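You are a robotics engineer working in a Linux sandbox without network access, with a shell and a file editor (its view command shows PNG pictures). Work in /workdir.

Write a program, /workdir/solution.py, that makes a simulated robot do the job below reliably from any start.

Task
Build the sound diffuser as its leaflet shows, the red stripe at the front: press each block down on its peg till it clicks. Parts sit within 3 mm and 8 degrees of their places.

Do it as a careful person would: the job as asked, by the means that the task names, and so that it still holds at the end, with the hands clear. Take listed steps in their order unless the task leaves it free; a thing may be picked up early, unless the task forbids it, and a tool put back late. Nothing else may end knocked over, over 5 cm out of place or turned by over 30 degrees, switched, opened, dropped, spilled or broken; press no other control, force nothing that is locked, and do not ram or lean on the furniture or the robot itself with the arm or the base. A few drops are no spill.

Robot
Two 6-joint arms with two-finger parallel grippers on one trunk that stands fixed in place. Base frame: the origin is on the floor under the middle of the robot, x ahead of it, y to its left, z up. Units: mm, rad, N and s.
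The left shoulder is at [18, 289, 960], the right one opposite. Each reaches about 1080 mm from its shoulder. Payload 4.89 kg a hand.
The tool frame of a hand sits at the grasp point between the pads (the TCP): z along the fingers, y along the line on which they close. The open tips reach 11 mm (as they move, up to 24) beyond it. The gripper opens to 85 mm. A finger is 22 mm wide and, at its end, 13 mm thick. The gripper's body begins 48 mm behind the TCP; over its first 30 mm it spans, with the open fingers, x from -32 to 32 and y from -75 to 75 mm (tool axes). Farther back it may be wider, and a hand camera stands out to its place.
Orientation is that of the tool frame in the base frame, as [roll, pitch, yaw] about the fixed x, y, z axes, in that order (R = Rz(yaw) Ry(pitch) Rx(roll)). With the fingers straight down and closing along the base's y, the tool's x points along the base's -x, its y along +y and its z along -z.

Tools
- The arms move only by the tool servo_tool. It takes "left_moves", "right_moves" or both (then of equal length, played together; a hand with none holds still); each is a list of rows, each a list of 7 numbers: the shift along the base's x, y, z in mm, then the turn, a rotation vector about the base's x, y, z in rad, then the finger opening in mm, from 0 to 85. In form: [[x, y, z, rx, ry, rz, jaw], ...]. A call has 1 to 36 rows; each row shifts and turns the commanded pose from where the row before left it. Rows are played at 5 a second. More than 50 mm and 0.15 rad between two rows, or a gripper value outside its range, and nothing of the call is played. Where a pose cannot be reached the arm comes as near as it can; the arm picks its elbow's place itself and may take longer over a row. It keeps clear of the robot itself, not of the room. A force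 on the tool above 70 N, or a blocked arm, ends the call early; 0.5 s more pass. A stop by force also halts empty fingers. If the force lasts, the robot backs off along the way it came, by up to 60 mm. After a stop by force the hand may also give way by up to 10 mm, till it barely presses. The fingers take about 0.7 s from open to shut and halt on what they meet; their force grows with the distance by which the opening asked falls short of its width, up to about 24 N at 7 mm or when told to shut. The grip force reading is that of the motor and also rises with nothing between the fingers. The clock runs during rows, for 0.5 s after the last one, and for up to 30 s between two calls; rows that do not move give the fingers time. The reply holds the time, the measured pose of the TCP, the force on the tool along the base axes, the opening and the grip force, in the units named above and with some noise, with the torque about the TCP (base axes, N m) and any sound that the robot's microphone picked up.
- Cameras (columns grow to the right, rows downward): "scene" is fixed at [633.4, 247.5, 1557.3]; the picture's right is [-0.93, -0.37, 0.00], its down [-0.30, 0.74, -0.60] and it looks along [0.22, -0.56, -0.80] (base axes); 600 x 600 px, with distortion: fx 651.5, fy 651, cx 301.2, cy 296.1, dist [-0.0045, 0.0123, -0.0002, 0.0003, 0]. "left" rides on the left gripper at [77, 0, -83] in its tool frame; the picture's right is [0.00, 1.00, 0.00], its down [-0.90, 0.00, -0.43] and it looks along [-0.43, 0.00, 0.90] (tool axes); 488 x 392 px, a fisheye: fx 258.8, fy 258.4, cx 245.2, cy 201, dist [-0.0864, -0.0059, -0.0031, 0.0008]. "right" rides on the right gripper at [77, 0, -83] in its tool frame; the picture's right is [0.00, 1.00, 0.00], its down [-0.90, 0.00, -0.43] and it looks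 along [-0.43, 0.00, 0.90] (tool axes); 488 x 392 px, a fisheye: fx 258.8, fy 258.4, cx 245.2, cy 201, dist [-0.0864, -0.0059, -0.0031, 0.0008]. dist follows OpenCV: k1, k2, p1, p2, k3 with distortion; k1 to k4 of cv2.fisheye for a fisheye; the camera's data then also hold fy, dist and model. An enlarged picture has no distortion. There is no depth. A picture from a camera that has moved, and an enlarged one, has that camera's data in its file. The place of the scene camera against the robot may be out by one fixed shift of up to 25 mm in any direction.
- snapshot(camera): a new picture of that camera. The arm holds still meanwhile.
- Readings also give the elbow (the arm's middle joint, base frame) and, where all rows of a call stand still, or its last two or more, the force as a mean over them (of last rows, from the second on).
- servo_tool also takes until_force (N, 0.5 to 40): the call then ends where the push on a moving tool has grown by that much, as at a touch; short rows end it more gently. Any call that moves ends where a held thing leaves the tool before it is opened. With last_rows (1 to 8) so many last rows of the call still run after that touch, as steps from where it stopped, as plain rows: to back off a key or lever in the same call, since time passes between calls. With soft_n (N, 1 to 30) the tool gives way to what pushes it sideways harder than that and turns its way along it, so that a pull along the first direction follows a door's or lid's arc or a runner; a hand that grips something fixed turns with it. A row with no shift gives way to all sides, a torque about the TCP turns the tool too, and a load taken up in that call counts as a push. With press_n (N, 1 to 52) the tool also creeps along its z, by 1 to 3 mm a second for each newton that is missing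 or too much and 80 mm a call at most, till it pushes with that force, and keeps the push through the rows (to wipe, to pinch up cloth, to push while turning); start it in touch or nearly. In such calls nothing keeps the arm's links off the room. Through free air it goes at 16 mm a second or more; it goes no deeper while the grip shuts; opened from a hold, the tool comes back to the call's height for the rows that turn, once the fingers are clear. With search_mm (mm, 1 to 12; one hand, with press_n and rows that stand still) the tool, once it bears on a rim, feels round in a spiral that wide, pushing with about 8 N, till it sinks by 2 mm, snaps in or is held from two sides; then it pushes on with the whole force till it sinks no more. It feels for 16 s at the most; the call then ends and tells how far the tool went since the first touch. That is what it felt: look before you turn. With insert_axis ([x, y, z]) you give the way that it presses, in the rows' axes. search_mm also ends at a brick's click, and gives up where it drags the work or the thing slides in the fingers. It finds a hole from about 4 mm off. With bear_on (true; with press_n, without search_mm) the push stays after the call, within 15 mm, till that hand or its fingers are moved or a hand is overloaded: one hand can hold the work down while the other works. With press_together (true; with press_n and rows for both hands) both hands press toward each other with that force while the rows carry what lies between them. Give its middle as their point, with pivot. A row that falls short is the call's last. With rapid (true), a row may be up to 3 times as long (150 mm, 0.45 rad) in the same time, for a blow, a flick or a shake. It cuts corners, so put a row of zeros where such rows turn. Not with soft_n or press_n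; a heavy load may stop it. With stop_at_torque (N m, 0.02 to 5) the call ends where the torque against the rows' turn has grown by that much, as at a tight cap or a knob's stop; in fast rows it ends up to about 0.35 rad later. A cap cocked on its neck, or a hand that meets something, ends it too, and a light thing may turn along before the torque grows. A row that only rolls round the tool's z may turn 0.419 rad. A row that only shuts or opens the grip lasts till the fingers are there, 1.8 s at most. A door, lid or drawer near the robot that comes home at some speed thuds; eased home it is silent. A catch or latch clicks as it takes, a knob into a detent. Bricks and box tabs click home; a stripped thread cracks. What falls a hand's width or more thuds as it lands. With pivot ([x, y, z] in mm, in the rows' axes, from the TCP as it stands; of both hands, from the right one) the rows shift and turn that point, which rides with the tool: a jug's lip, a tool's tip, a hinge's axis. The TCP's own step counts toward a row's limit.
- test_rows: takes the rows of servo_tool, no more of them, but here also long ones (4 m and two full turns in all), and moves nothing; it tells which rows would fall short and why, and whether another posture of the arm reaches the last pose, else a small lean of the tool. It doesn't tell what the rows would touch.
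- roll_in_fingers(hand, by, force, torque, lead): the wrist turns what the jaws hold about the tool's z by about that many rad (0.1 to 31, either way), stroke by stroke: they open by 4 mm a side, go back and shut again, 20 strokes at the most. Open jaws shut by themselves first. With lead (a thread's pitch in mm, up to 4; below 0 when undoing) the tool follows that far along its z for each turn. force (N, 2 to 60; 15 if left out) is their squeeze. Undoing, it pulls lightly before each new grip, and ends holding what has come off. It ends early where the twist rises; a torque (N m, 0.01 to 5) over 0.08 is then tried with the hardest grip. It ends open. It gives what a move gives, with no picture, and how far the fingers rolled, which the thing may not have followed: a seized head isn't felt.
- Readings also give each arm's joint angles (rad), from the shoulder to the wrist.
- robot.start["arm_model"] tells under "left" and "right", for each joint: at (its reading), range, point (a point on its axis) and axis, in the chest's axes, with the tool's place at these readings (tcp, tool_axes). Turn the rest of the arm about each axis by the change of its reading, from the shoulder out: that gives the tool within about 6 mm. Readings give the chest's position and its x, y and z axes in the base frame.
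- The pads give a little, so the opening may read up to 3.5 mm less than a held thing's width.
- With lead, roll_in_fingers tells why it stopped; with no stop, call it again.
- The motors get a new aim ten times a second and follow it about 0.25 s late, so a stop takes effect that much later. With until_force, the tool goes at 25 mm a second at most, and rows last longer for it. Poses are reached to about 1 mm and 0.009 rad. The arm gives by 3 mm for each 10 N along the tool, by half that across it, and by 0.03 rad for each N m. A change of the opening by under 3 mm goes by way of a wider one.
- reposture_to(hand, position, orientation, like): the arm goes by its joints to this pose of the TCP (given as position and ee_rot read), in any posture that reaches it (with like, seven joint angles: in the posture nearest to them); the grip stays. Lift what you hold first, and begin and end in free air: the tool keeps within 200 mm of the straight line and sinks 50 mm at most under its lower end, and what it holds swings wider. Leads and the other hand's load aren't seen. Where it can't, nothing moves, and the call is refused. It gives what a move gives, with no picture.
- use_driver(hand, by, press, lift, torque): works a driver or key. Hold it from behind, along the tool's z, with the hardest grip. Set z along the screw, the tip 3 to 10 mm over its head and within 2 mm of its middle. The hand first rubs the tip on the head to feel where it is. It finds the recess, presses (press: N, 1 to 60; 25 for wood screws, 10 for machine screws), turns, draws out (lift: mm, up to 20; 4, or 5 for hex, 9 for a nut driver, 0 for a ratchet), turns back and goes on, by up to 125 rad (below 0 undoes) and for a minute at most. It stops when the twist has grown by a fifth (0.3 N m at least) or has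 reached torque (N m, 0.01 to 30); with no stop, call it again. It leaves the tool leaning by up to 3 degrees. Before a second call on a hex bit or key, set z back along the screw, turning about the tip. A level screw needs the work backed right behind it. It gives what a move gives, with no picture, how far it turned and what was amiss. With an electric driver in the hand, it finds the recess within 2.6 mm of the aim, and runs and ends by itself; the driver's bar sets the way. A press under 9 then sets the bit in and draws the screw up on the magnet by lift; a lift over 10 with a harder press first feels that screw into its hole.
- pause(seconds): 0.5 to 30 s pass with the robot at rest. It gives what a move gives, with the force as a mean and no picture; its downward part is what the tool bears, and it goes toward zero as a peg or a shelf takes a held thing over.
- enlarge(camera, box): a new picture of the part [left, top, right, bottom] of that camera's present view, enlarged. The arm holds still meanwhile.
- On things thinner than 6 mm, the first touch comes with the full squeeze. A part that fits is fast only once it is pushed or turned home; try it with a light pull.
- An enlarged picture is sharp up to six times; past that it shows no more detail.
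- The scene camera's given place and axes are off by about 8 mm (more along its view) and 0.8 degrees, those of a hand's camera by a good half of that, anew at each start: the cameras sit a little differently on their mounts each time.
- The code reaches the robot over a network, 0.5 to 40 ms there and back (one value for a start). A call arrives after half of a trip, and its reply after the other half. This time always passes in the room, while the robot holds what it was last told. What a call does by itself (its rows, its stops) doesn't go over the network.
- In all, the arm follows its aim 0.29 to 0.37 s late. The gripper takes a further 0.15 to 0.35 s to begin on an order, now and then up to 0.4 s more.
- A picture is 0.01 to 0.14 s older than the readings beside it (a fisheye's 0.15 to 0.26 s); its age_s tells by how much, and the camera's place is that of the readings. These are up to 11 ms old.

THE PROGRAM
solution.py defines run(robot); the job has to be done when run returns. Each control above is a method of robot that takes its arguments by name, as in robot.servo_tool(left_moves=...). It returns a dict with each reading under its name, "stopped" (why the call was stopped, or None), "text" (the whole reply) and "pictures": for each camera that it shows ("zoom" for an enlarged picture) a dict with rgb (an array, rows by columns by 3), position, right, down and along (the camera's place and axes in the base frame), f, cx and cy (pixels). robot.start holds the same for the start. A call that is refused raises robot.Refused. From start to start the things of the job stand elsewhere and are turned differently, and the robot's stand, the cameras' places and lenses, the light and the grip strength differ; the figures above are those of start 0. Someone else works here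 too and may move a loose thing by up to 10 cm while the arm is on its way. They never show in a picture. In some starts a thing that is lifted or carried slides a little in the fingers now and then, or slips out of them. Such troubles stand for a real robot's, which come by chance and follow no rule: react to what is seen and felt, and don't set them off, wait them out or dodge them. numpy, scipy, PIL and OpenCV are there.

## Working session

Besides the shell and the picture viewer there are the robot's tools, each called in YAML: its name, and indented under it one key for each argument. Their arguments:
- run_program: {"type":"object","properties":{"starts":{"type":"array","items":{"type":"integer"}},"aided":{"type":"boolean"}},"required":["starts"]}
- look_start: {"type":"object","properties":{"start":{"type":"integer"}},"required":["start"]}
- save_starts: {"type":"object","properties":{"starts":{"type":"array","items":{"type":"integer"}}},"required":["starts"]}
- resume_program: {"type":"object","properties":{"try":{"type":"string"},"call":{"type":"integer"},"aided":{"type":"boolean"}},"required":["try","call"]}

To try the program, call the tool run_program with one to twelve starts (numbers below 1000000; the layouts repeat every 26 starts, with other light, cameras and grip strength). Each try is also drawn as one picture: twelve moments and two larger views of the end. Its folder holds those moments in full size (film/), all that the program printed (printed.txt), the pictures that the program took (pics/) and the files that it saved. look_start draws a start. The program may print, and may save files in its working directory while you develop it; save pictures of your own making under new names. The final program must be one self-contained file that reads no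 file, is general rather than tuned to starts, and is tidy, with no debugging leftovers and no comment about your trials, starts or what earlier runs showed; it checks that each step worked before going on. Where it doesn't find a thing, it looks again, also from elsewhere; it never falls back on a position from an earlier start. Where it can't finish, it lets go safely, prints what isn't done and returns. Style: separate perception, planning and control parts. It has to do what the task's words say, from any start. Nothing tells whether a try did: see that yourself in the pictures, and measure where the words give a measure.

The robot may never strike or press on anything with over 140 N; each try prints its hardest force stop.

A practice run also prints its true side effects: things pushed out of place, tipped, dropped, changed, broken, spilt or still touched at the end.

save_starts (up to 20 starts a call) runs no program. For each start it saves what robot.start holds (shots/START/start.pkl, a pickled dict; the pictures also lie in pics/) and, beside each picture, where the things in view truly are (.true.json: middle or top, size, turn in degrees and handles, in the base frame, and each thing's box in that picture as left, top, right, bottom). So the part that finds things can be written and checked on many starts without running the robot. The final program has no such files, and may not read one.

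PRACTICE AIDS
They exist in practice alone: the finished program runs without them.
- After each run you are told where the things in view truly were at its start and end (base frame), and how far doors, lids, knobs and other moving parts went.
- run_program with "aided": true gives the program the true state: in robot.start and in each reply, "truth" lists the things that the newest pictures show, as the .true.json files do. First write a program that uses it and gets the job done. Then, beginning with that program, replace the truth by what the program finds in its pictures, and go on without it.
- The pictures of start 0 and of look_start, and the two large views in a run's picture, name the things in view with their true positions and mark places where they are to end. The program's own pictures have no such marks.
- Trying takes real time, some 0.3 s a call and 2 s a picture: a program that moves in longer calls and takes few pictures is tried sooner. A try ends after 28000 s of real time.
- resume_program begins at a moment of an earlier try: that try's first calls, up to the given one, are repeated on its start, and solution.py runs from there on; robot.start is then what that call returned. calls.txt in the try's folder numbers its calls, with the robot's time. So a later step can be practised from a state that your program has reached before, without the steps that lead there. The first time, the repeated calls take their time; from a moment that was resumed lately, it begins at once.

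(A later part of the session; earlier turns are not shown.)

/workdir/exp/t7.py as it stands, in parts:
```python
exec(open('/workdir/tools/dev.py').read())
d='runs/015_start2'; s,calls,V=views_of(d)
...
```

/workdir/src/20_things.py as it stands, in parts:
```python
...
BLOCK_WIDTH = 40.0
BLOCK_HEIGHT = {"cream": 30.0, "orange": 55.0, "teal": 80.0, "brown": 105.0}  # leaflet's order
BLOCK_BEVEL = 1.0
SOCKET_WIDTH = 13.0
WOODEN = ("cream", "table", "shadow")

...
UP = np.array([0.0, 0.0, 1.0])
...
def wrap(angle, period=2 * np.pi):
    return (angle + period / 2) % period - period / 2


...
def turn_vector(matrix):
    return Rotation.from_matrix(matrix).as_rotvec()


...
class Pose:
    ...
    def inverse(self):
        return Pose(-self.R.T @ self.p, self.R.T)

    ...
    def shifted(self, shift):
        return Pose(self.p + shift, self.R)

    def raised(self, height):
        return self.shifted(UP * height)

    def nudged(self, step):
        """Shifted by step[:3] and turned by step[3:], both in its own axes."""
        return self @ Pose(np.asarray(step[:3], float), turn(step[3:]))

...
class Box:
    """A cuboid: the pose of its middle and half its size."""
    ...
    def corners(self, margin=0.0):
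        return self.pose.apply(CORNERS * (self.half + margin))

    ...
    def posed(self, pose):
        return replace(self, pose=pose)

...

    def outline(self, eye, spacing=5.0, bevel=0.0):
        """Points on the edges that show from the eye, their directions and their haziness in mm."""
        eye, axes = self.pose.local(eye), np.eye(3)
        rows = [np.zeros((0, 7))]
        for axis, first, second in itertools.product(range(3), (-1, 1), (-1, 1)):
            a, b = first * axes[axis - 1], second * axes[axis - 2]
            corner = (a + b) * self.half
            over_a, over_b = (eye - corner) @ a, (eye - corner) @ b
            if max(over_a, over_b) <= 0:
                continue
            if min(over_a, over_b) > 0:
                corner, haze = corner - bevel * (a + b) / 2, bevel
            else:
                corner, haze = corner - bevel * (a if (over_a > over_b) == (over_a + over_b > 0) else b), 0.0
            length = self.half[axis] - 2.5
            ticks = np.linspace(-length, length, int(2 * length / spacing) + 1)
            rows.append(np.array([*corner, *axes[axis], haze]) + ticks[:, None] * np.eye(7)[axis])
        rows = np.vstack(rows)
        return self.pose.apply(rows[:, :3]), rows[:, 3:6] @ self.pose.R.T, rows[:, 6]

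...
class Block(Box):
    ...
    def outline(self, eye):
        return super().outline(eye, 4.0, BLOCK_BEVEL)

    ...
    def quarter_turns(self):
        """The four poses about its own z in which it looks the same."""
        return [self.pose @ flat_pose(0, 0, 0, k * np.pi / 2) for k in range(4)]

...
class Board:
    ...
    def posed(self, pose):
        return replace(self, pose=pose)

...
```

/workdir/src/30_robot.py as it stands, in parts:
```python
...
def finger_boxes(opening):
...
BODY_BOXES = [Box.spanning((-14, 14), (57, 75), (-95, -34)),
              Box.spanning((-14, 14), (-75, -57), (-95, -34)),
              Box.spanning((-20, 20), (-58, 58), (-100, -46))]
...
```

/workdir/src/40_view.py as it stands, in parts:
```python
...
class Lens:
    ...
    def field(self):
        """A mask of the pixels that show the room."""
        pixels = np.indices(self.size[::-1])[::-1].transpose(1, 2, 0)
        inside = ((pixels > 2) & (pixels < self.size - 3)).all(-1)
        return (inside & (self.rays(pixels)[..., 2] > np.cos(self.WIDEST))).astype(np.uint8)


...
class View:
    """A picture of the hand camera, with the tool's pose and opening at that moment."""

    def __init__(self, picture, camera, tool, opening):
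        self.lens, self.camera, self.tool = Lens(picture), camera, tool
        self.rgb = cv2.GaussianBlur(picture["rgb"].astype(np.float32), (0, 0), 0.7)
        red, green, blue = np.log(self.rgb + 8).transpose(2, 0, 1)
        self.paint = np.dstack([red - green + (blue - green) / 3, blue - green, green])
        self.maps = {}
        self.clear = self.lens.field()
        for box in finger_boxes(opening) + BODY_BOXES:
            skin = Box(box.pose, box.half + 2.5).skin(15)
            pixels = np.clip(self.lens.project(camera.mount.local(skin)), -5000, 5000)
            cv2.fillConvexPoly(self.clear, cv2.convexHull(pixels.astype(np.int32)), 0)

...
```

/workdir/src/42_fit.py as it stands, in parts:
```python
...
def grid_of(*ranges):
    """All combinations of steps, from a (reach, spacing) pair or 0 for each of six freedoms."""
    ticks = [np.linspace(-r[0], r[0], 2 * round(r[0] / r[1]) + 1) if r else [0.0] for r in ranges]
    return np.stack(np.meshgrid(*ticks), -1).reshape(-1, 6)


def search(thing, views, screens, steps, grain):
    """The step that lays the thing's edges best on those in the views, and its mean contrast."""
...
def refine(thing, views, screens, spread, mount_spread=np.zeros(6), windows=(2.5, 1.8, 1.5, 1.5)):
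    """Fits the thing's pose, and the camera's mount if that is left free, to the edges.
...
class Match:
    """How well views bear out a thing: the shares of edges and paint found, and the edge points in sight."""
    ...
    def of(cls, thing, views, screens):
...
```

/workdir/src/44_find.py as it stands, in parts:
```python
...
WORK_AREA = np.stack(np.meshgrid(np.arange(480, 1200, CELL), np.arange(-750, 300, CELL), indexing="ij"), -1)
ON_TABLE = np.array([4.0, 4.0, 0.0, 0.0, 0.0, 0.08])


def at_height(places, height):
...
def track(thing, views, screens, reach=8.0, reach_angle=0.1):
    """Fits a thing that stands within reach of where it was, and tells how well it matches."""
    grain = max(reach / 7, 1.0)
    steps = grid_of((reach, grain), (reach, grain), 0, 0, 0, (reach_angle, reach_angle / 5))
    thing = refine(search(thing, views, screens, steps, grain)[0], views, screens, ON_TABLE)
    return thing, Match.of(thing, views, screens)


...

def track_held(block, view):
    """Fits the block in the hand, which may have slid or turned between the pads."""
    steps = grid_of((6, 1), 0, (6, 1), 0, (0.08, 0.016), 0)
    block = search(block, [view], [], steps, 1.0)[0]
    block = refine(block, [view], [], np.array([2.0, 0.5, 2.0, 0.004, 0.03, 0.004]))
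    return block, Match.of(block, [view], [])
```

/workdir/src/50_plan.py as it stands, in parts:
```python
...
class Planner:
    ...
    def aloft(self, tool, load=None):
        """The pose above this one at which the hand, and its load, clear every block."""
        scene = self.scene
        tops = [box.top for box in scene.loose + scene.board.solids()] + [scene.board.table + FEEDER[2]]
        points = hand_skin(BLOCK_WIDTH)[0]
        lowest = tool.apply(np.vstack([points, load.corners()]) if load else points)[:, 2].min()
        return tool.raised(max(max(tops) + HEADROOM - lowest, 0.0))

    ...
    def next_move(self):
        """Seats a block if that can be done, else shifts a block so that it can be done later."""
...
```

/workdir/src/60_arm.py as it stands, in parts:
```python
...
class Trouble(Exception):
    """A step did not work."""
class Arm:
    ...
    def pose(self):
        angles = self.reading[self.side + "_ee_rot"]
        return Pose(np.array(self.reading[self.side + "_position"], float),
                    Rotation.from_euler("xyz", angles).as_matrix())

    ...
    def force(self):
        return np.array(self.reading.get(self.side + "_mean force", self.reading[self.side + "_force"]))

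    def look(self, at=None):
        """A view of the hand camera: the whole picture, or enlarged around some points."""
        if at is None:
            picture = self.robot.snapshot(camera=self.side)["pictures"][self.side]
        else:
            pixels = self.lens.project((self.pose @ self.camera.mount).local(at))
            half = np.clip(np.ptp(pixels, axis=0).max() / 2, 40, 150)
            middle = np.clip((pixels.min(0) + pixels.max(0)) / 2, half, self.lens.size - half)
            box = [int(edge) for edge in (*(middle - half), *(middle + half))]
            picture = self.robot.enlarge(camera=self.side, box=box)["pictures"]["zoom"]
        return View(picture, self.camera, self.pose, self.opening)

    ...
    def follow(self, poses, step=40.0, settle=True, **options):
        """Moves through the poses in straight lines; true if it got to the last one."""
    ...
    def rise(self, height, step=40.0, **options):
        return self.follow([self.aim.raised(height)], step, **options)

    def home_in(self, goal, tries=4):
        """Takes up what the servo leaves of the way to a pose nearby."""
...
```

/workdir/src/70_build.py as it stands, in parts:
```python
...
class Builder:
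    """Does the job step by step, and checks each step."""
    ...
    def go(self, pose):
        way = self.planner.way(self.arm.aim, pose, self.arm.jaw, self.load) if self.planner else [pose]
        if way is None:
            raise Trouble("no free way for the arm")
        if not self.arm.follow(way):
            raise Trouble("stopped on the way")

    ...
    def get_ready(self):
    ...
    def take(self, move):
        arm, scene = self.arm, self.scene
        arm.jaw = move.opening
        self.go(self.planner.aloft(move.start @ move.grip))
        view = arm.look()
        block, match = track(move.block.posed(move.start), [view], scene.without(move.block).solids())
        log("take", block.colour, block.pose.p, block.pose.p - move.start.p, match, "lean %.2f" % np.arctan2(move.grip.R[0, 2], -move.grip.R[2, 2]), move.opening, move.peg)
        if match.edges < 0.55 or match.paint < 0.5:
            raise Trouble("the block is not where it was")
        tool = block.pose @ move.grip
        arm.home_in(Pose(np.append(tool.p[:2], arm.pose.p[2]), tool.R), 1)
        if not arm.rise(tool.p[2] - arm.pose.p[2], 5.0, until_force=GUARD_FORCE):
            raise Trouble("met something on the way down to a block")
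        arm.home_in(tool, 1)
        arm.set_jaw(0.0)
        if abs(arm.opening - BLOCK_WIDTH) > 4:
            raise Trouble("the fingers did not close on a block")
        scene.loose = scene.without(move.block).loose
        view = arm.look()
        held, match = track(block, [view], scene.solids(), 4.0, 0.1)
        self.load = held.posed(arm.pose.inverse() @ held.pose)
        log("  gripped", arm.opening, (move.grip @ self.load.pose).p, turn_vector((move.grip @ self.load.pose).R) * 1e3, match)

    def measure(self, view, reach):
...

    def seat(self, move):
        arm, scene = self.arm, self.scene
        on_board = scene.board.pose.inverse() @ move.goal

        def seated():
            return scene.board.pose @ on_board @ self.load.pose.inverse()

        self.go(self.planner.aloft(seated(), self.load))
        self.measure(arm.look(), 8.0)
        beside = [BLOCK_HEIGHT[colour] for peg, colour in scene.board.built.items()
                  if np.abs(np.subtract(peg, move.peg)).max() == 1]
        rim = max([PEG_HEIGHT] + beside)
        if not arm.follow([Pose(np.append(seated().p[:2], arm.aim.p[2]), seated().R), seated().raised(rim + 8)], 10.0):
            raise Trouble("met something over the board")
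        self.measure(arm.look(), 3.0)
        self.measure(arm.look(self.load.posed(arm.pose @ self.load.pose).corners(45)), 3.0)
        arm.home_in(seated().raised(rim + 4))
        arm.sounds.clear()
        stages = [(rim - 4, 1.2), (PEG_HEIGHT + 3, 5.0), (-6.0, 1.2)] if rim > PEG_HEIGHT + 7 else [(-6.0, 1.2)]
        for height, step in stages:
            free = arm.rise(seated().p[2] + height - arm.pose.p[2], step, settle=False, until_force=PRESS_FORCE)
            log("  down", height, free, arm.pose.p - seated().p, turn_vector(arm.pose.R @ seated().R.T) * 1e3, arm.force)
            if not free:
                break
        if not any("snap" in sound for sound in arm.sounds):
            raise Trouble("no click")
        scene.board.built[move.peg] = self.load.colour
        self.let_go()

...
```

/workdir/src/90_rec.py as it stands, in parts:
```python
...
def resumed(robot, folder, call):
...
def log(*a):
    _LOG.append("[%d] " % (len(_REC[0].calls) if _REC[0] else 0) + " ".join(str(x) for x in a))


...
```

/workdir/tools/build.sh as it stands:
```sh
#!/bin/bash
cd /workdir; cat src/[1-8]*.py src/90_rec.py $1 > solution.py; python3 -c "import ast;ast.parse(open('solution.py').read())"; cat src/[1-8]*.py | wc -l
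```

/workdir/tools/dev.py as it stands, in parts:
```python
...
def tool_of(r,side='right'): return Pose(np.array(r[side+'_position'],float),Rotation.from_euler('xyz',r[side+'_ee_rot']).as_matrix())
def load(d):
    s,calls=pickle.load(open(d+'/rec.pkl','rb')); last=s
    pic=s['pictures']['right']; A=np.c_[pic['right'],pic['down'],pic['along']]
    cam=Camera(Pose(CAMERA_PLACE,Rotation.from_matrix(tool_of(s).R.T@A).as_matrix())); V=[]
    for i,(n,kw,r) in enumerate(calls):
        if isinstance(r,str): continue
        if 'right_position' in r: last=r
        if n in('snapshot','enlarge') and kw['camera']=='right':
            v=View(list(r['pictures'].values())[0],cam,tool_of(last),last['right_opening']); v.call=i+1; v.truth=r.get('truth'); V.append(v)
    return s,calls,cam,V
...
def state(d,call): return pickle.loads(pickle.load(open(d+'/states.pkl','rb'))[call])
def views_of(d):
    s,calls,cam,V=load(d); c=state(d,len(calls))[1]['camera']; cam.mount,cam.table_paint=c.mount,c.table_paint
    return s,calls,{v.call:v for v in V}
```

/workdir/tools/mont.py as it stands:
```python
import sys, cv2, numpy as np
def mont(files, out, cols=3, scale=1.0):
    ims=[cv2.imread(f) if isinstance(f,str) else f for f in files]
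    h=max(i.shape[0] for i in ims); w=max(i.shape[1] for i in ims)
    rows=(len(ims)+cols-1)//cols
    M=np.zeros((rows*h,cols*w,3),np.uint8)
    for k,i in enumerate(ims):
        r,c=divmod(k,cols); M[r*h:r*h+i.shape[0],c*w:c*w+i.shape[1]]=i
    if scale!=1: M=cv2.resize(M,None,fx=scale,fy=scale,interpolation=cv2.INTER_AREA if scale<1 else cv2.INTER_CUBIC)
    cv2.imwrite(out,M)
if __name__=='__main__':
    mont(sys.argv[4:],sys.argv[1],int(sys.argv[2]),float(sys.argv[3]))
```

View /workdir/view/a.png

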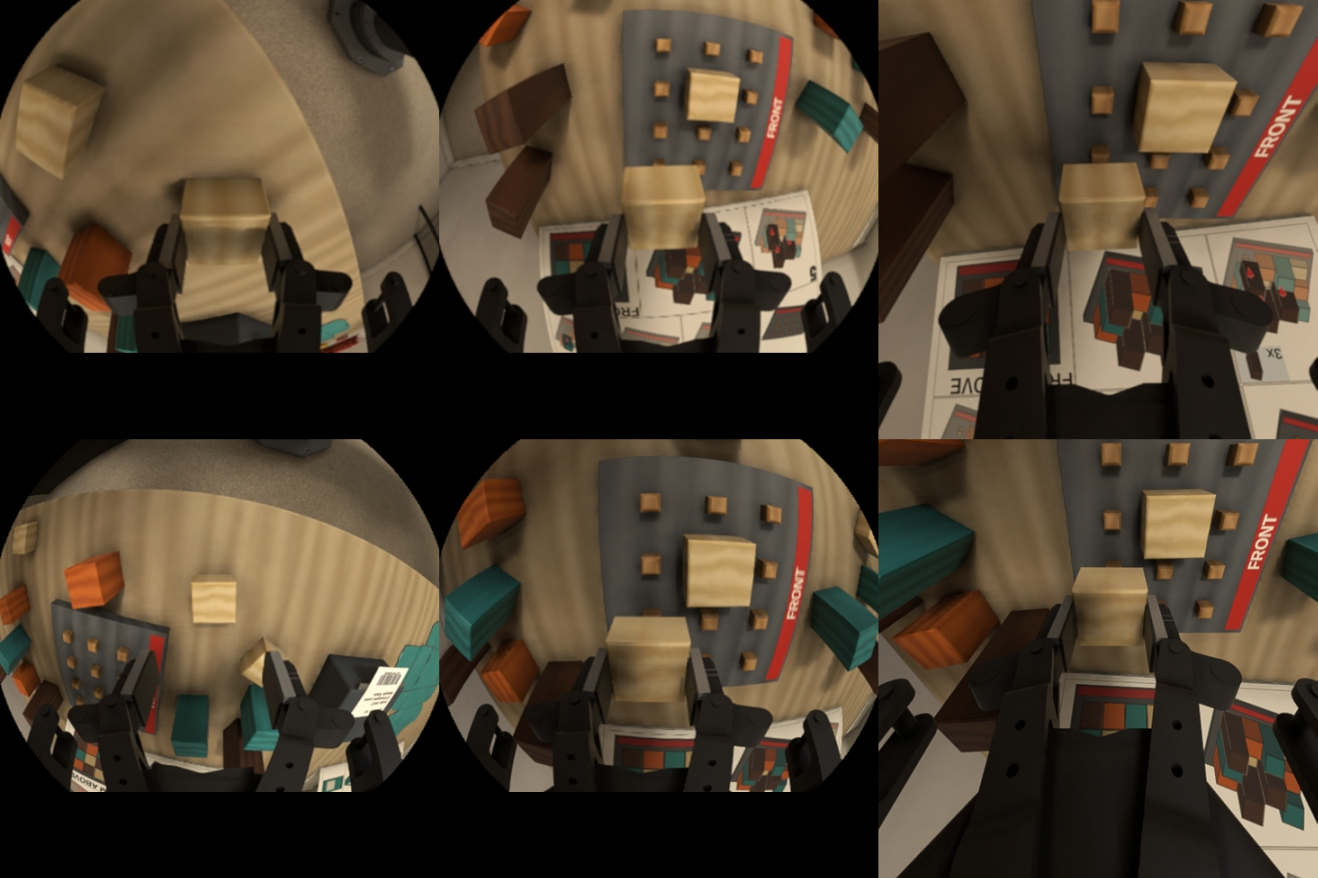

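```bash
cd /workdir && python3 - <<'EOF'
import re
def sub(f,a,b):
    s=open(f).read(); assert s.count(a)==1,(f,a,s.count(a)); open(f,'w').write(s.replace(a,b))
sub('src/20_things.py','BLOCK_BEVEL = 1.0\nSOCKET_WIDTH = 13.0\n','BLOCK_BEVEL = 1.2\n')
sub('src/20_things.py','''    def outline(self, eye, spacing=5.0, bevel=0.0):
        """Points on the edges that show from the eye, their directions and their haziness in mm."""
''','''    def outline(self, eye, spacing=5.0, level_bevel=0.0):
        """Points on the edges that show from the eye, their directions and their haziness in mm."""
''')
sub('src/20_things.py','''            corner = (a + b) * self.half
''','''            corner, bevel = (a + b) * self.half, level_bevel * (axis < 2)
''')
sub('src/20_things.py','return super().outline(eye, 4.0, BLOCK_BEVEL)','return super().outline(eye, 3.0, BLOCK_BEVEL)')
sub('src/40_view.py','''        self.maps = {}
        self.clear = self.lens.field()
        for box in finger_boxes(opening) + BODY_BOXES:
''','''        self.maps = {}
        self.clear = self.lens.field()
        for box in hand:
''')
sub('src/40_view.py','''    """A picture of the hand camera, with the tool's pose and opening at that moment."""

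    def __init__(self, picture, camera, tool, opening):''','''    """A picture of the hand camera, with the tool's pose and the hand's parts to be masked out."""

    def __init__(self, picture, camera, tool, hand):''')
s=open('src/44_find.py').read()
s=s[:s.index('def track_held')]+'''def track_held(block, view):
    """Fits the block in the hand, which may have slid or turned between the pads."""
    fingers = [Box(view.tool @ box.pose, box.half + 2.3) for box in finger_boxes(BLOCK_WIDTH)]
    fits = []
    for reach, swing in ((1, 0.0), (12, 0.0), (12, 0.3)):
        steps = grid_of((reach, 1), (1, 1), (reach, 1), 0, swing and (swing, 0.025), 0)
        fit = search(block, [view], fingers, steps, 1.0)[0]
        for spread in (0.05, 0.03):
            fit = refine(fit, [view], fingers, np.array([3, 1, 3, 0.01, spread, 0.01]), windows=(2, 1.5, 1, 0.7))
        fits.append((fit, Match.of(fit, [view], fingers)))
        if fits[-1][1].edges > 0.93:
            break
    return max(fits, key=lambda fit: fit[1].edges)


'''
open('src/44_find.py','w').write(s)
sub('src/60_arm.py','''    def look(self, at=None):
        """A view of the hand camera: the whole picture, or enlarged around some points."""''','''    def look(self, at=None, masked=True):
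        """A view of the hand camera: the whole picture, or enlarged around some points."""''')
sub('src/60_arm.py','return View(picture, self.camera, self.pose, self.opening)','return View(picture, self.camera, self.pose, finger_boxes(self.opening) + BODY_BOXES if masked else [])')
sub('tools/dev.py',"tool_of(last),last['right_opening'])","tool_of(last),finger_boxes(last['right_opening'])+BODY_BOXES)")
EOF
cat > exp/t8.py <<'EOF'
exec(open('/workdir/tools/dev.py').read())
d='runs/015_start2'; s,calls,V=views_of(d); rng=np.random.default_rng(0)
for j,c in enumerate([29,31,33,46,48,50,63]):
    v=V[c]; load=state(d,c)[0]['load']; v.clear=v.lens.field()
    blk=load.posed(v.tool@load.pose)
    t0=time.time(); b2,m=track_held(blk,v); ch=blk.pose.inverse()@b2.pose
    print(c,'change',ch.p,turn_vector(ch.R)*1e3,m,'%.2f'%(time.time()-t0))
    for st in ([0,0,8,0,0,0],[3,0,8,0,.1,0],[-4,0,5,0,-.2,0],[0,0,3,0,.05,0]):
        b3,m=track_held(b2.posed(b2.pose.nudged(st)),v); ch=b2.pose.inverse()@b3.pose
        print('      ',ch.p,turn_vector(ch.R)*1e3,m)
EOF
python3 exp/t8.py
```

```text
29 change [0.21 0.22 0.8 ] [ -2.4  -16.22   0.59] M(0.98 1.00 58) 0.06
       [0.01 0.   0.02] [-0.15  1.58 -0.16] M(0.98 1.00 58)
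       [ 0.21  0.05 -0.08] [-1.63 27.44 -0.32] M(0.99 1.00 58)
       [ 0.    0.02 -0.01] [-0.16 -3.74  0.01] M(0.93 1.00 58)
       [0.   0.01 0.06] [-0.8   3.88 -0.35] M(0.99 1.00 58)
31 change [-0.    0.17  1.06] [-4.7 -2.6 -3.3] M(0.94 1.00 58) 0.06
       [ 0.02 -0.02 -0.01] [-0.99 -0.47 -0.75] M(0.94 1.00 58)
       [0.   0.02 0.03] [-1.34  4.37 -0.09] M(0.94 1.00 58)
       [ 0.   -0.01 -0.01] [-0.67 -1.44 -0.24] M(0.95 1.00 58)
       [-0.   -0.01  0.01] [-0.89 -1.07 -0.97] M(0.94 1.00 58)
33 change [-0.03  0.19  1.04] [-4.96 -6.19 -0.78] M(0.86 1.00 58) 0.24
       [ 0.   -0.01 -0.  ] [-0.82  0.93 -0.64] M(0.88 1.00 58)
       [ 0.21 -0.11  0.11] [ 4.98 65.94  3.62] M(0.87 1.00 59)
       [ 0.01 -0.   -0.01] [-0.87  1.34 -0.18] M(0.86 1.00 58)
       [ 0.02 -0.01  0.02] [-0.19  7.38 -0.4 ] M(0.93 1.00 58)
46 change [0.92 0.24 0.79] [ 8.47 -0.28 -7.46] M(1.00 1.00 108) 0.08
       [ 0.   -0.01 -0.  ] [ 0.08  0.09 -0.48] M(1.00 1.00 108)
       [ 0. -0.  0.] [ 0.06  0.1  -0.19] M(1.00 1.00 108)
       [-0.03 -0.01  0.06] [ 0.02 -0.6  -0.95] M(1.00 1.00 108)
       [ 0.   -0.01  0.  ] [ 0.09  0.16 -0.59] M(1.00 1.00 108)
48 change [0.95 0.27 0.79] [ 8.43 -0.53 -5.33] M(1.00 1.00 108) 0.07
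       [-0. -0. -0.] [ 0.15 -0.03 -0.55] M(1.00 1.00 108)
       [-0.01 -0.    0.01] [-0.07 -0.08 -0.1 ] M(1.00 1.00 108)
       [-0.01 -0.01  0.01] [ 0.07 -0.1  -0.71] M(1.00 1.00 108)
       [-0. -0.  0.] [ 0.1  -0.   -0.61] M(1.00 1.00 108)
50 change [0.98 0.27 0.74] [ 8.23 -0.76 -4.37] M(0.99 0.91 108) 0.08
       [ 0.01 -0.01 -0.02] [-0.19  0.16 -0.42] M(0.99 0.91 108)
       [ 0.01  0.   -0.01] [-0.03  0.16 -0.09] M(0.99 0.91 108)
       [ 0.01  0.   -0.01] [-0.09  0.14 -0.26] M(0.99 0.91 108)
       [ 0.01 -0.   -0.02] [-0.02  0.1  -0.56] M(0.99 0.91 108)
63 change [-0.3  -0.27  0.96] [  0.84  -4.73 -10.47] M(1.00 1.00 74) 0.06
       [-0.01 -0.    0.01] [-0.27 -0.18 -0.47] M(1.00 1.00 74)
       [ 0.01 -0.01 -0.01] [-0.78  0.59 -0.71] M(1.00 1.00 74)
       [ 0.   -0.01 -0.  ] [-0.27  0.07 -0.7 ] M(1.00 1.00 74)
       [-0.01 -0.01  0.01] [-0.36  0.02 -0.73] M(1.00 1.00 74)
```

```bash
cd /workdir && python3 - <<'EOF'
def sub(f,a,b):
    s=open(f).read(); assert s.count(a)==1,(f,a,s.count(a)); open(f,'w').write(s.replace(a,b))
sub('src/44_find.py','''    fits = []
    for reach, swing in ((1, 0.0), (12, 0.0), (12, 0.3)):
        steps = grid_of((reach, 1), (1, 1), (reach, 1), 0, swing and (swing, 0.025), 0)
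        fit = search(block, [view], fingers, steps, 1.0)[0]
        for spread in (0.05, 0.03):
            fit = refine(fit, [view], fingers, np.array([3, 1, 3, 0.01, spread, 0.01]), windows=(2, 1.5, 1, 0.7))
        fits.append((fit, Match.of(fit, [view], fingers)))
        if fits[-1][1].edges > 0.93:
            break
    return max(fits, key=lambda fit: fit[1].edges)
''','''    best = None
    for reach, swing in ((1, 0.0), (12, 0.0), (12, 0.3)):
        steps = grid_of((reach, 1), (1, 1), (reach, 1), 0, swing and (swing, 0.025), 0)
        fit = search(block, [view], fingers, steps, 1.0)[0]
        for _ in range(2):
            fit = refine(fit, [view], fingers, BETWEEN_PADS, windows=(2, 1.5, 1, 0.7))
        match = Match.of(fit, [view], fingers)
        if best is None or match.edges > best[1].edges + 0.05:
            best = fit, match
    return best
''')
sub('src/44_find.py','''ON_TABLE = np.array([4.0, 4.0, 0.0, 0.0, 0.0, 0.08])
''','''ON_TABLE = np.array([4.0, 4.0, 0.0, 0.0, 0.0, 0.08])
BETWEEN_PADS = np.array([3.0, 1.0, 3.0, 0.01, 0.03, 0.01])
''')
s=open('src/70_build.py').read()
a=s.index('        view = arm.look()\n        held, match = track(block'); b=s.index('    def seat(self')
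s=s[:a]+'''        self.load = block.posed(arm.pose.inverse() @ block.pose)
        self.check_load()

    @property
    def held(self):
        return self.load.posed(self.arm.pose @ self.load.pose)

    def check_load(self):
        """Measures how the block sits in the fingers."""
        held, match = track_held(self.held, self.arm.look(self.held.corners(7), masked=False))
        change = self.held.pose.inverse() @ held.pose
        log("  held", change.p, turn_vector(change.R) * 1e3, match)
        if match.edges < 0.6:
            raise Trouble("the block does not sit in the fingers as it should")
        self.load = held.posed(self.arm.pose.inverse() @ held.pose)

    def check_board(self, view, reach):
        scene = self.scene
        board, match = track(scene.board, [view], [self.held, *scene.loose], reach, reach / 100)
        log("  board", board.pose.p - scene.board.pose.p, "%.1f" % (wrap(board.pose.yaw - scene.board.pose.yaw) * 1e3), match)
        if match.edges < 0.5:
            raise Trouble("the board is not where it was")
        scene.board = board

'''+s[b:]
s=s.replace("self.measure(arm.look(), 8.0)","self.check_load()\n        self.check_board(arm.look(), 8.0)")
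s=s.replace("""        self.measure(arm.look(), 3.0)
        self.measure(arm.look(self.load.posed(arm.pose @ self.load.pose).corners(45)), 3.0)
""","""        self.check_load()
        self.check_board(arm.look(), 3.0)
""")
s=s.replace("arm.home_in(tool, 1)","arm.home_in(tool, 2)")
open('src/70_build.py','w').write(s)
EOF
cat > exp/x2.py <<'EOF'
def experiment(robot):
    b=Builder(robot); b.get_ready(); arm=b.arm; scene=b.scene
    move=b.planner.next_move(); b.take(move)
    on_board = scene.board.pose.inverse() @ move.goal
    def seated(off=np.zeros(6)): return (scene.board.pose @ on_board).nudged(off) @ b.load.pose.inverse()
    b.go(b.planner.aloft(seated(), b.load)); b.check_load(); b.check_board(arm.look(),8.0)
    arm.follow([seated().raised(20)],10.0)
    offs=[[0,0,0,0,0,0],[1,0,0,0,0,0],[-1,0,0,0,0,0],[0,1,0,0,0,0],[0,-1,0,0,0,0],[2,0,0,0,0,0],[-2,0,0,0,0,0],[0,2,0,0,0,0],[0,-2,0,0,0,0],[0,0,0,0,0,.06],[0,0,0,0,0,-.06]]
    for off in offs:
        off=np.array(off,float)
        b.check_load(); b.check_board(arm.look(),5.0)
        arm.home_in(seated(off).raised(17))
        free=arm.rise(seated().p[2]+5-arm.pose.p[2],1.2,settle=False,until_force=13.0)
        e=(scene.board.pose@on_board).inverse()@b.held.pose
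        log('TRIAL',off,free,e.p,turn_vector(e.R)*1e3,arm.force)
        arm.rise(seated().p[2]+20-arm.pose.p[2],5.0)
EOF
tools/build.sh exp/x2.py
```

```text
1307
```

run_program:
  starts: [2,14,4]

```text
start 2: the program ran to its end; ended at 194 s after 121 calls; force stops 0; side effects: tile cream is still touched; picture: runs/016_start2/film.png
truly, at the start (base frame, mm): grey diffuser board middle [736.0, -362.0, 756.0], turned -11.0 degrees; cream diffuser block middle [709.0, -195.0, 755.0], turned 17.0 degrees; cream diffuser block middle [638.0, -566.0, 755.0], turned -93.0 degrees; cream diffuser block middle [686.0, -88.0, 755.0], turned -112.0 degrees; orange diffuser block middle [703.0, -510.0, 767.0], turned -94.0 degrees; orange diffuser block middle [822.0, -199.0, 767.0], turned -52.0 degrees; orange diffuser block middle [765.0, -545.0, 767.0], turned 89.0 degrees; teal diffuser block middle [754.0, -124.0, 780.0], turned -95.0 degrees; teal diffuser block middle [891.0, -443.0, 780.0], turned 166.0 degrees; teal diffuser block middle [900.0, -182.0, 780.0], turned -108.0 degrees; brown diffuser block middle [857.0, -584.0, 792.0], turned -101.0 degrees; brown diffuser block middle [846.0, -77.0, 792.0], turned -100.0 degrees; brown diffuser block middle [881.0, -514.0, 792.0], turned -101.0 degrees; address label middle [742.0, 25.0, 815.0], turned -90.0 degrees; label feeder middle [786.0, 25.0, 777.0], turned -90.0 degrees; teal mailer right inner wall middle [753.0, 161.0, 741.0], turned to 0.0 degrees (shut 90.0, open 0.0)
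truly, at the end (base frame, mm): grey diffuser board middle [734.0, -363.0, 760.0], turned -12.0 degrees; cream diffuser block middle [668.0, -384.0, 788.0], turned -14.0 degrees; cream diffuser block middle [638.0, -566.0, 755.0], turned -93.0 degrees; cream diffuser block middle [686.0, -88.0, 755.0], turned -112.0 degrees; orange diffuser block middle [703.0, -510.0, 767.0], turned -94.0 degrees; orange diffuser block middle [822.0, -199.0, 767.0], turned -52.0 degrees; orange diffuser block middle [765.0, -545.0, 767.0], turned 89.0 degrees; teal diffuser block middle [754.0, -124.0, 780.0], turned -95.0 degrees; teal diffuser block middle [891.0, -443.0, 780.0], turned 166.0 degrees; teal diffuser block middle [900.0, -182.0, 780.0], turned -108.0 degrees; brown diffuser block middle [857.0, -584.0, 792.0], turned -101.0 degrees; brown diffuser block middle [846.0, -77.0, 792.0], turned -100.0 degrees; brown diffuser block middle [881.0, -514.0, 792.0], turned -101.0 degrees; address label middle [742.0, 25.0, 815.0], turned -90.0 degrees; teal mailer front wall middle [668.0, 350.0, 741.0], turned to 0.0 degrees (shut 90.0, open 0.0); teal mailer left front ear middle [669.0, 459.0, 741.0], turned to -0.0 degrees (shut 90.0, open 0.0)
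truly, parts that move: teal mailer right inner wall turns from 90 (shut) to 0 (open) degrees: 0 at the start, 0 to 0 on the way, 0 at the end; teal mailer front wall turns from 90 (shut) to 0 (open) degrees: 0 at the start, 0 to 0 on the way, 0 at the end; teal mailer left front ear turns from 90 (shut) to 0 (open) degrees: -0 at the start, -0 to -0 on the way, -0 at the end; teal mailer right front ear turns from 90 (shut) to 0 (open) degrees: -0 at the start, -0 to -0 on the way, -0 at the end

start 14: the program ran to its end; ended at 181 s after 112 calls; force stops 0; side effects: tile cream is still touched; picture: runs/016_start14/film.png
truly, at the start (base frame, mm): grey diffuser board middle [822.0, -319.0, 756.0], turned 176.0 degrees; cream diffuser block middle [685.0, -189.0, 755.0], turned -80.0 degrees; cream diffuser block middle [632.0, -459.0, 755.0], turned -92.0 degrees; cream diffuser block middle [752.0, -120.0, 755.0], turned -119.0 degrees; orange diffuser block middle [730.0, -489.0, 767.0], turned -77.0 degrees; orange diffuser block middle [677.0, -310.0, 767.0], turned -76.0 degrees; orange diffuser block middle [886.0, -520.0, 767.0], turned -170.0 degrees; teal diffuser block middle [818.0, -108.0, 780.0], turned -95.0 degrees; teal diffuser block middle [808.0, -511.0, 780.0], turned -129.0 degrees; teal diffuser block middle [848.0, -191.0, 780.0], turned -81.0 degrees; brown diffuser block middle [862.0, -591.0, 792.0], turned -67.0 degrees; brown diffuser block middle [891.0, -115.0, 792.0], turned -21.0 degrees; brown diffuser block middle [911.0, -460.0, 792.0], turned -89.0 degrees; address label middle [742.0, 25.0, 815.0], turned -90.0 degrees; label feeder middle [786.0, 25.0, 777.0], turned -90.0 degrees; teal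 mailer right inner wall middle [753.0, 161.0, 741.0], turned to 0.0 degrees (shut 90.0, open 0.0)
truly, at the end (base frame, mm): grey diffuser board middle [814.0, -321.0, 756.0], turned 176.0 degrees; cream diffuser block middle [794.0, -326.0, 789.0], turned -96.0 degrees; cream diffuser block middle [632.0, -459.0, 755.0], turned -92.0 degrees; cream diffuser block middle [752.0, -120.0, 755.0], turned -119.0 degrees; orange diffuser block middle [730.0, -489.0, 767.0], turned -77.0 degrees; orange diffuser block middle [677.0, -310.0, 767.0], turned -76.0 degrees; orange diffuser block middle [886.0, -520.0, 767.0], turned -170.0 degrees; teal diffuser block middle [818.0, -108.0, 780.0], turned -95.0 degrees; teal diffuser block middle [808.0, -511.0, 780.0], turned -129.0 degrees; teal diffuser block middle [848.0, -191.0, 780.0], turned -81.0 degrees; brown diffuser block middle [862.0, -591.0, 792.0], turned -67.0 degrees; brown diffuser block middle [891.0, -115.0, 792.0], turned -21.0 degrees; brown diffuser block middle [911.0, -460.0, 792.0], turned -89.0 degrees; diffuser leaflet middle [1118.0, -258.0, 873.0], turned -100.0 degrees; label feeder middle [786.0, 25.0, 777.0], turned -90.0 degrees; address label middle [742.0, 25.0, 815.0], turned -90.0 degrees
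truly, parts that move: teal mailer right inner wall turns from 90 (shut) to 0 (open) degrees: 0 at the start, 0 to 0 on the way, 0 at the end; teal mailer front wall turns from 90 (shut) to 0 (open) degrees: 0 at the start, 0 to 0 on the way, 0 at the end; teal mailer left front ear turns from 90 (shut) to 0 (open) degrees: -0 at the start, -0 to -0 on the way, -0 at the end; teal mailer right front ear turns from 90 (shut) to 0 (open) degrees: -0 at the start, -0 to -0 on the way, -0 at the end

start 4: the program ran to its end; ended at 182 s after 113 calls; force stops 0; side effects: tile cream is still touched; picture: runs/016_start4/film.png
truly, at the start (base frame, mm): grey diffuser board middle [968.0, -262.0, 756.0], turned -87.0 degrees; cream diffuser block middle [714.0, -100.0, 755.0], turned 38.0 degrees; cream diffuser block middle [799.0, -462.0, 755.0], turned -102.0 degrees; cream diffuser block middle [713.0, 12.0, 755.0], turned -93.0 degrees; orange diffuser block middle [733.0, -389.0, 767.0], turned -58.0 degrees; orange diffuser block middle [831.0, -137.0, 767.0], turned -86.0 degrees; orange diffuser block middle [883.0, -472.0, 767.0], turned 7.0 degrees; teal diffuser block middle [822.0, -26.0, 780.0], turned -108.0 degrees; teal diffuser block middle [750.0, -318.0, 780.0], turned -105.0 degrees; teal diffuser block middle [818.0, -203.0, 780.0], turned -54.0 degrees; brown diffuser block middle [825.0, -342.0, 792.0], turned -48.0 degrees; brown diffuser block middle [1011.0, -87.0, 792.0], turned -75.0 degrees; brown diffuser block middle [947.0, -435.0, 792.0], turned -89.0 degrees; address label middle [792.0, 125.0, 815.0], turned -90.0 degrees; label feeder middle [836.0, 125.0, 777.0], turned -90.0 degrees; teal mailer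 right front ear middle [719.0, 341.0, 741.0], turned to -0.0 degrees (shut 90.0, open 0.0)
truly, at the end (base frame, mm): grey diffuser board middle [967.0, -264.0, 756.0], turned -88.0 degrees; cream diffuser block middle [714.0, -100.0, 755.0], turned 38.0 degrees; cream diffuser block middle [974.0, -284.0, 788.0], turned -91.0 degrees; cream diffuser block middle [713.0, 12.0, 755.0], turned -93.0 degrees; orange diffuser block middle [733.0, -389.0, 767.0], turned -58.0 degrees; orange diffuser block middle [831.0, -137.0, 767.0], turned -86.0 degrees; orange diffuser block middle [883.0, -472.0, 767.0], turned 7.0 degrees; teal diffuser block middle [822.0, -26.0, 780.0], turned -108.0 degrees; teal diffuser block middle [750.0, -318.0, 780.0], turned -105.0 degrees; teal diffuser block middle [818.0, -203.0, 780.0], turned -54.0 degrees; brown diffuser block middle [825.0, -342.0, 792.0], turned -48.0 degrees; brown diffuser block middle [1011.0, -87.0, 792.0], turned -75.0 degrees; brown diffuser block middle [947.0, -435.0, 792.0], turned -89.0 degrees; diffuser leaflet middle [1187.0, -296.0, 873.0], turned -92.0 degrees; label feeder middle [836.0, 125.0, 777.0], turned -90.0 degrees; address label middle [792.0, 125.0, 815.0], turned -90.0 degrees
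truly, parts that move: teal mailer right front ear turns from 90 (shut) to 0 (open) degrees: -0 at the start, -0 to -0 on the way, -0 at the end; teal mailer front wall turns from 90 (shut) to 0 (open) degrees: 0 at the start, 0 to 0 on the way, 0 at the end; teal mailer right inner wall turns from 90 (shut) to 0 (open) degrees: 0 at the start, 0 to 0 on the way, 0 at the end
```

```bash
cd /workdir && for n in 2 14 4; do echo == $n; grep -v "^\[[0-9]*\]     [a-z]* \[" runs/016_start$n/log.txt | grep -v "home\|stopped" | cut -c1-130; done
```

```text
== 2
[21] board [ 735.44 -361.31  759.69] -11.252311233988111 [ 76.21  -1.07 -89.51] M(0.87 0.96 1708)
[21] found 12 [784.98  25.97 779.19] [ 965.46 -402.81  741.69] pattern
[23] take cream [ 708.94 -195.16  756.69] [ 0.04 -0.2   0.  ] M(0.91 0.98 78) lean 0.00 58.0 (0, 0)
[29]   held [0.31 0.73 0.58] [  8.63 -19.33  -1.15] M(0.97 1.00 58)
[31]   held [-0.15  0.03  0.11] [-2.3   9.58  3.57] M(0.93 1.00 58)
[32]   board [-0.13 -0.17  0.  ] 0.8 M(0.89 0.84 205)
[34]   held [-0.07  0.03  0.18] [ 1.44  1.63 -0.1 ] M(0.97 1.00 58)
[35]   board [ 0.25 -0.32  0.  ] -0.9 M(0.92 0.95 140)
[40] TRIAL [0. 0. 0. 0. 0. 0.] True [ 0.2  -0.12  4.37] [-1.28  5.85  2.76] [-0.2  0.4 -0.6]
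[42]   held [0.   0.01 0.01] [-0.5   1.17  0.53] M(0.98 1.00 58)
[43]   board [ 0.13 -0.29  0.  ] 0.4 M(0.93 0.93 138)
[48] TRIAL [1. 0. 0. 0. 0. 0.] True [1.07 0.02 4.88] [ 2.23 -1.98  2.89] [-1.2  0.5 -1.5]
[50]   held [-0.01 -0.02 -0.01] [ 0.15 -0.31 -1.73] M(0.98 1.00 58)
[51]   board [ 0.99 -0.16  0.  ] 7.4 M(0.91 0.92 140)
[56] TRIAL [-1.  0.  0.  0.  0.  0.] True [-0.28  0.74  5.37] [ 0.4  -6.29  2.78] [0.2 0.3 0.2]
[58]   held [-0.02 -0.01  0.  ] [-0.23 -2.68 -0.27] M(0.99 1.00 58)
[59]   board [-0.06 -0.04  0.  ] -2.1 M(0.92 0.93 135)
[64] TRIAL [0. 1. 0. 0. 0. 0.] True [0.06 0.69 4.48] [-5.84 -2.99  2.67] [ 0.  -0.2 -0.2]
[66]   held [ 0.03  0.01 -0.04] [-0.31 -0.74  1.13] M(0.99 1.00 58)
[67]   board [-0.1  -0.06  0.  ] -0.7 M(0.93 0.95 137)
[72] TRIAL [ 0. -1.  0.  0.  0.  0.] True [ 0.   -0.72  5.74] [1.84 1.29 4.42] [0.8 1.7 1. ]
[74]   held [0.   0.01 0.03] [0.22 2.51 0.69] M(0.99 1.00 58)
[75]   board [-1.11 -1.02  0.  ] 8.3 M(0.94 0.92 139)
[80] TRIAL [2. 0. 0. 0. 0. 0.] True [1.25 0.36 5.37] [4.06 3.81 3.79] [-2.7 -0.7  1.6]
[82]   held [ 0.    0.02 -0.  ] [0.42 0.44 1.4 ] M(0.98 1.00 58)
[83]   board [1.48 0.32 0.  ] 2.2 M(0.93 0.93 137)
[88] TRIAL [-2.  0.  0.  0.  0.  0.] True [-1.56  0.5   4.97] [-3.51 -0.74 -5.89] [ 2.9 -1.4  0.5]
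[90]   held [ 0.01 -0.01 -0.03] [-0.62 -1.49 -0.52] M(0.99 1.00 58)
[91]   board [-1.26 -0.18  0.  ] -5.9 M(0.93 0.93 136)
[96] TRIAL [0. 2. 0. 0. 0. 0.] True [-0.4   1.65  4.64] [1.87 0.76 6.44] [-0.9 -2.   1.1]
[98]   held [0.   0.01 0.01] [0.19 0.   0.3 ] M(0.99 1.00 58)
[99]   board [-0.45  1.2   0.  ] -8.2 M(0.92 0.93 136)
[104] TRIAL [ 0. -2.  0.  0.  0.  0.] False [ 0.37 -2.6  13.75] [ 3.06  0.75 -2.11] [1.3 0.6 1.6]
[106]   held [ 0.01  0.   -0.01] [-0.4  -0.4   0.34] M(0.98 1.00 58)
[107]   board [0.34 0.1  0.  ] 0.4 M(0.92 0.94 141)
[112] TRIAL [0.   0.   0.   0.   0.   0.06] False [ 0.03  0.22 11.04] [ 2.58  2.44 64.79] [0.1 0.1 1. ]
[114]   held [-0.01 -0.    0.02] [-0.09  1.99  0.03] M(0.98 1.00 58)
[115]   board [-0.07  0.1   0.  ] 1.6 M(0.93 0.91 133)
[120] TRIAL [ 0.    0.    0.    0.    0.   -0.06] True [0.1  0.4  7.95] [ -2.58  -4.58 -54.7 ] [-2.2 -1.2  7.1]
[121] real 262 cpu 44
== 14
[21] board [ 821.8  -319.42  758.82] 175.80178871531015 [ 75.17   4.43 -82.17] M(0.87 0.95 1728)
[21] found 12 [784.8   24.65 778.32] [1000.07 -366.39  740.82] pattern
[23] take cream [ 684.21 -189.68  755.82] [-0.17 -0.29  0.  ] M(0.90 0.99 78) lean 0.00 58.0 (1, 2)
[29]   held [ 0.11 -0.11  0.53] [-0.2  -9.49  2.79] M(0.96 1.00 58)
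[31]   held [-0.13  0.05  0.16] [1.79 9.96 0.42] M(0.97 1.00 58)
[32]   board [-0.82 -0.99  0.  ] -2.5 M(0.84 0.94 273)
[34]   held [-0.02  0.06  0.13] [-1.43 -4.9   0.81] M(1.00 1.00 58)
[35]   board [0.58 0.35 0.  ] 3.3 M(0.88 0.97 208)
[40] TRIAL [0. 0. 0. 0. 0. 0.] True [-0.41  0.01  6.12] [ 8.32 -4.46 -1.99] [2.4 1.  1. ]
[42]   held [-0.02 -0.    0.02] [ 0.14  0.46 -0.26] M(1.00 1.00 58)
[43]   board [-1.15 -0.25  0.  ] -2.9 M(0.90 0.97 202)
[48] TRIAL [1. 0. 0. 0. 0. 0.] True [0.76 0.25 4.84] [ 1.48  3.02 -3.31] [-1.8  1.9  1.2]
[50]   held [ 0.01  0.   -0.01] [-0.38  0.66 -0.49] M(1.00 1.00 58)
[51]   board [ 0.6  -0.26  0.  ] 2.5 M(0.90 0.97 205)
[53] TRIAL [-1.  0.  0.  0.  0.  0.] True [-0.45 -0.06  4.53] [-0.1   0.69  0.75] [1.3 0.7 0.3]
[55]   held [-0.01 -0.    0.  ] [-0.19 -0.24  0.04] M(1.00 1.00 58)
[56]   board [-1.4  -0.24  0.  ] -1.5 M(0.89 0.96 204)
[59] TRIAL [0. 1. 0. 0. 0. 0.] True [0.29 0.76 5.43] [-2.28  0.44  2.35] [ 1.8 -2.7  0.9]
[61]   held [ 0.02  0.   -0.03] [-0.31 -1.41 -0.03] M(1.00 1.00 58)
[62]   board [-0.72  1.1   0.  ] -3.4 M(0.90 0.96 203)
[67] TRIAL [ 0. -1.  0.  0.  0.  0.] True [ 0.73 -0.31  6.2 ] [4.58 4.03 5.63] [-2.7  2.4  1.1]
[69]   held [-0.01 -0.03 -0.09] [2.97 3.74 0.2 ] M(0.99 1.00 58)
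[70]   board [ 0.33 -1.01  0.  ] 5.5 M(0.89 0.97 203)
[75] TRIAL [2. 0. 0. 0. 0. 0.] True [1.33 0.63 3.91] [ 7.59  5.73 -8.65] [-3.7  0.2  0.9]
[77]   held [0.02 0.05 0.08] [-2.13 -2.59  0.42] M(0.99 1.00 58)
[78]   board [1.13 0.28 0.  ] -1.3 M(0.89 0.97 203)
[83] TRIAL [-2.  0.  0.  0.  0.  0.] True [-2.06  0.05  6.19] [ 7.41 -4.85 -4.91] [1.9 1.2 1.1]
[85]   held [-0.03 -0.02  0.04] [-0.77 -0.25 -1.26] M(1.00 1.00 58)
[86]   board [-3.   -0.63  0.  ] -3.2 M(0.90 0.97 203)
[91] TRIAL [0. 2. 0. 0. 0. 0.] True [0.32 1.18 6.03] [-2.54 -5.06 -3.96] [-1.  -2.9  0.8]
[93]   held [ 0.05 -0.05 -0.09] [ 1.03  6.82 -1.26] M(0.98 1.00 58)
[94]   board [0.02 1.08 0.  ] -3.2 M(0.89 0.98 207)
[96] TRIAL [ 0. -2.  0.  0.  0.  0.] True [-0.57 -1.05  5.84] [ 5.7  -2.22  5.99] [1.4 2.8 1.3]
[98]   held [-0.04  0.06  0.1 ] [-0.9  -5.26  1.05] M(1.00 1.00 58)
[99]   board [-1.4  -1.57  0.  ] 6.5 M(0.90 0.97 203)
[104] TRIAL [0.   0.   0.   0.   0.   0.06] True [-0.01  0.19  8.54] [-0.31 -3.52 54.57] [-2.2 -0.9  6.6]
[106]   held [ 0.01 -0.05 -0.09] [ 1.41  0.27 -0.41] M(0.99 1.00 58)
[107]   board [-1.26  0.38  0.  ] 26.9 M(0.91 0.98 200)
[111] TRIAL [ 0.    0.    0.    0.    0.   -0.06] True [0.38 0.36 8.06] [ -1.09  -3.21 -59.68] [-2.9  0.2  7.2]
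[112] real 261 cpu 45
== 4
[21] board [ 968.53 -261.51  757.94] -87.45679606365422 [ 80.13   3.44 -83.53] M(0.86 0.95 1729)
[21] found 12 [833.72 125.   777.44] [1083.99 -418.68  739.94] pattern
[23] take cream [ 799.04 -462.89  754.94] [-0.06 -1.21  0.  ] M(1.00 1.00 78) lean 0.20 58.0 (1, 2)
[29]   held [-0.43  0.2   0.15] [-1.89  5.41 -0.89] M(0.97 1.00 58)
[31]   held [-0.08  0.05 -0.03] [ 1.29 -2.37  2.73] M(0.98 1.00 58)
[32]   board [-0.58 -0.55  0.  ] 0.9 M(0.83 0.88 445)
[34]   held [-0.06 -0.03  0.04] [ 0.12 -4.3  -2.53] M(0.92 1.00 58)
[35]   board [-0.4  -0.06  0.  ] -0.1 M(0.80 0.97 370)
[40] TRIAL [0. 0. 0. 0. 0. 0.] True [-0.15  0.19  5.37] [-0.45 -5.26  2.23] [-0.6  0.7 -0.3]
[42]   held [ 0.05 -0.03 -0.06] [-1.04 -1.26  0.39] M(0.94 1.00 58)
[43]   board [0.31 0.26 0.  ] -0.9 M(0.79 0.97 369)
[48] TRIAL [1. 0. 0. 0. 0. 0.] True [0.59 0.15 4.69] [1.4  2.5  4.08] [-1.3 -0.4 -0.8]
[50]   held [ 0.04 -0.02 -0.03] [-1.3  -1.54 -1.78] M(0.90 1.00 58)
[51]   board [ 0.71 -0.41  0.  ] 2.0 M(0.79 0.97 369)
[56] TRIAL [-1.  0.  0.  0.  0.  0.] True [-0.57  0.28  5.56] [ 0.11 -1.04  0.33] [ 0.5 -0.2  0.2]
[58]   held [ 0.02  0.   -0.03] [0.54 2.73 1.81] M(0.86 1.00 58)
[59]   board [-0.08  0.32  0.  ] 0.4 M(0.81 0.97 367)
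[62] TRIAL [0. 1. 0. 0. 0. 0.] True [0.18 0.32 4.53] [0.64 3.68 1.72] [-0.8 -0.9 -0.5]
[64]   held [-0.04 -0.02  0.04] [-0.66 -1.23 -2.22] M(0.93 1.00 58)
[65]   board [-0.02  0.12  0.  ] -0.5 M(0.82 0.98 369)
[70] TRIAL [ 0. -1.  0.  0.  0.  0.] True [ 0.21 -0.26  9.89] [ 1.99 -4.53  0.39] [-3.3  3.8  8.5]
[72]   held [ 0.04  0.05 -0.03] [-0.36  3.76  4.2 ] M(0.87 1.00 58)
[73]   board [-0.05 -0.33  0.  ] 1.0 M(0.82 0.97 359)
[78] TRIAL [2. 0. 0. 0. 0. 0.] True [0.75 0.1  9.86] [-2.31  1.21  2.82] [-4.8  0.4  7.3]
[80]   held [-0.01 -0.04 -0.01] [ 0.6  -2.33 -3.1 ] M(0.87 1.00 58)
[81]   board [0.64 0.19 0.  ] 3.8 M(0.81 0.98 361)
[86] TRIAL [-2.  0.  0.  0.  0.  0.] True [-1.48 -0.35  5.35] [ 2.22 -2.1   3.68] [ 2.3  1.3 -1.1]
[88]   held [ 0.03  0.05 -0.01] [0.16 3.95 4.73] M(0.89 1.00 58)
[89]   board [-1.49 -0.54  0.  ] -6.4 M(0.82 0.97 369)
[94] TRIAL [0. 2. 0. 0. 0. 0.] True [-0.64  0.8   5.15] [-6.45 -0.15 -7.  ] [ 0.8 -2.2  0.4]
[96]   held [-0.02 -0.04  0.02] [ 0.14 -4.52 -3.89] M(0.91 1.00 58)
[97]   board [-0.7   1.33  0.  ] -3.2 M(0.79 0.98 370)
[99] TRIAL [ 0. -2.  0.  0.  0.  0.] True [-0.72 -0.7   9.78] [ 3.51 -6.67  2.34] [0.1 4.1 6.1]
[101]   held [-0.06 -0.01  0.05] [-0.33 -5.63 -0.81] M(0.90 1.00 58)
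[102]   board [-0.56 -2.67  0.  ] -2.5 M(0.80 0.96 357)
[107] TRIAL [0.   0.   0.   0.   0.   0.06] True [-0.01  0.52  9.92] [-6.42 -7.55 59.05] [-2.9 -1.2  9.5]
[109]   held [ 0.06  0.03 -0.05] [-0.64  9.07  3.6 ] M(0.87 1.00 58)
[110]   board [-0.09  0.15  0.  ] 0.1 M(0.81 0.96 351)
[112] TRIAL [ 0.    0.    0.    0.    0.   -0.06] True [-0.03  0.18  9.78] [  3.45  -1.34 -61.47] [-1.7 -0.9  7.6]
[113] real 259 cpu 44
```

```bash
cd /workdir && sed -n 30,36p runs/016_start4/calls.txt | cut -c1-150; cat > exp/x3.py <<'EOF'
def experiment(robot):
    b=resumed(robot,'016_start4',33); arm=b.arm; scene=b.scene
    goal=min(scene.board.seat((1,2),'cream').quarter_turns(),key=lambda p:np.linalg.norm(turn_vector(p.R.T@b.held.pose.R)))
    on_board = scene.board.pose.inverse() @ goal
    def seated(off=np.zeros(6)): return (scene.board.pose @ on_board).nudged(off) @ b.load.pose.inverse()
    offs=[[0,-1,0,0,0,0],[2,0,0,0,0,0],[0,-2,0,0,0,0],[-2,2,0,0,0,0],[0,0,0,0,0,.06]]
    for mode in ('soft','force'):
      for off in offs:
        off=np.array(off,float)
        b.check_board(arm.look(),5.0)
        arm.home_in(seated(off).raised(17))
        if mode=='soft':
            free=arm.rise(seated().p[2]+5-arm.pose.p[2],1.0,until_force=13.0,soft_n=1.5); arm.aim=arm.pose
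            e=(scene.board.pose@on_board).inverse()@b.held.pose
            log('TRIAL',mode,off,free,e.p,turn_vector(e.R)*1e3,arm.force,arm.reading['text'][:0])
        else:
            for k in range(4):
                free=arm.rise(seated().p[2]+5-arm.aim.p[2]+(arm.aim.p[2]-arm.pose.p[2] if k==0 else 0),1.2,until_force=13.0)
                e=(scene.board.pose@on_board).inverse()@b.held.pose
                log('TRIAL',mode,k,off,free,e.p,turn_vector(e.R)*1e3,arm.force,arm.reading['right_ft_torque'])
                if arm.force[2]<3 and free: break
                f=arm.force*[1,1,0]
                arm.follow([arm.aim.raised(5),arm.aim.shifted(f*.25+UP*5)],5.0,settle=False)
        arm.rise(seated().p[2]+20-arm.pose.p[2],5.0)
EOF
tools/build.sh exp/x3.py
```

```text
30 81.6 s servo_tool
31 81.6 s enlarge
32 81.8 s snapshot
33 84.9 s servo_tool
34 84.9 s enlarge
35 85.1 s snapshot
36 86.6 s servo_tool
1307
```

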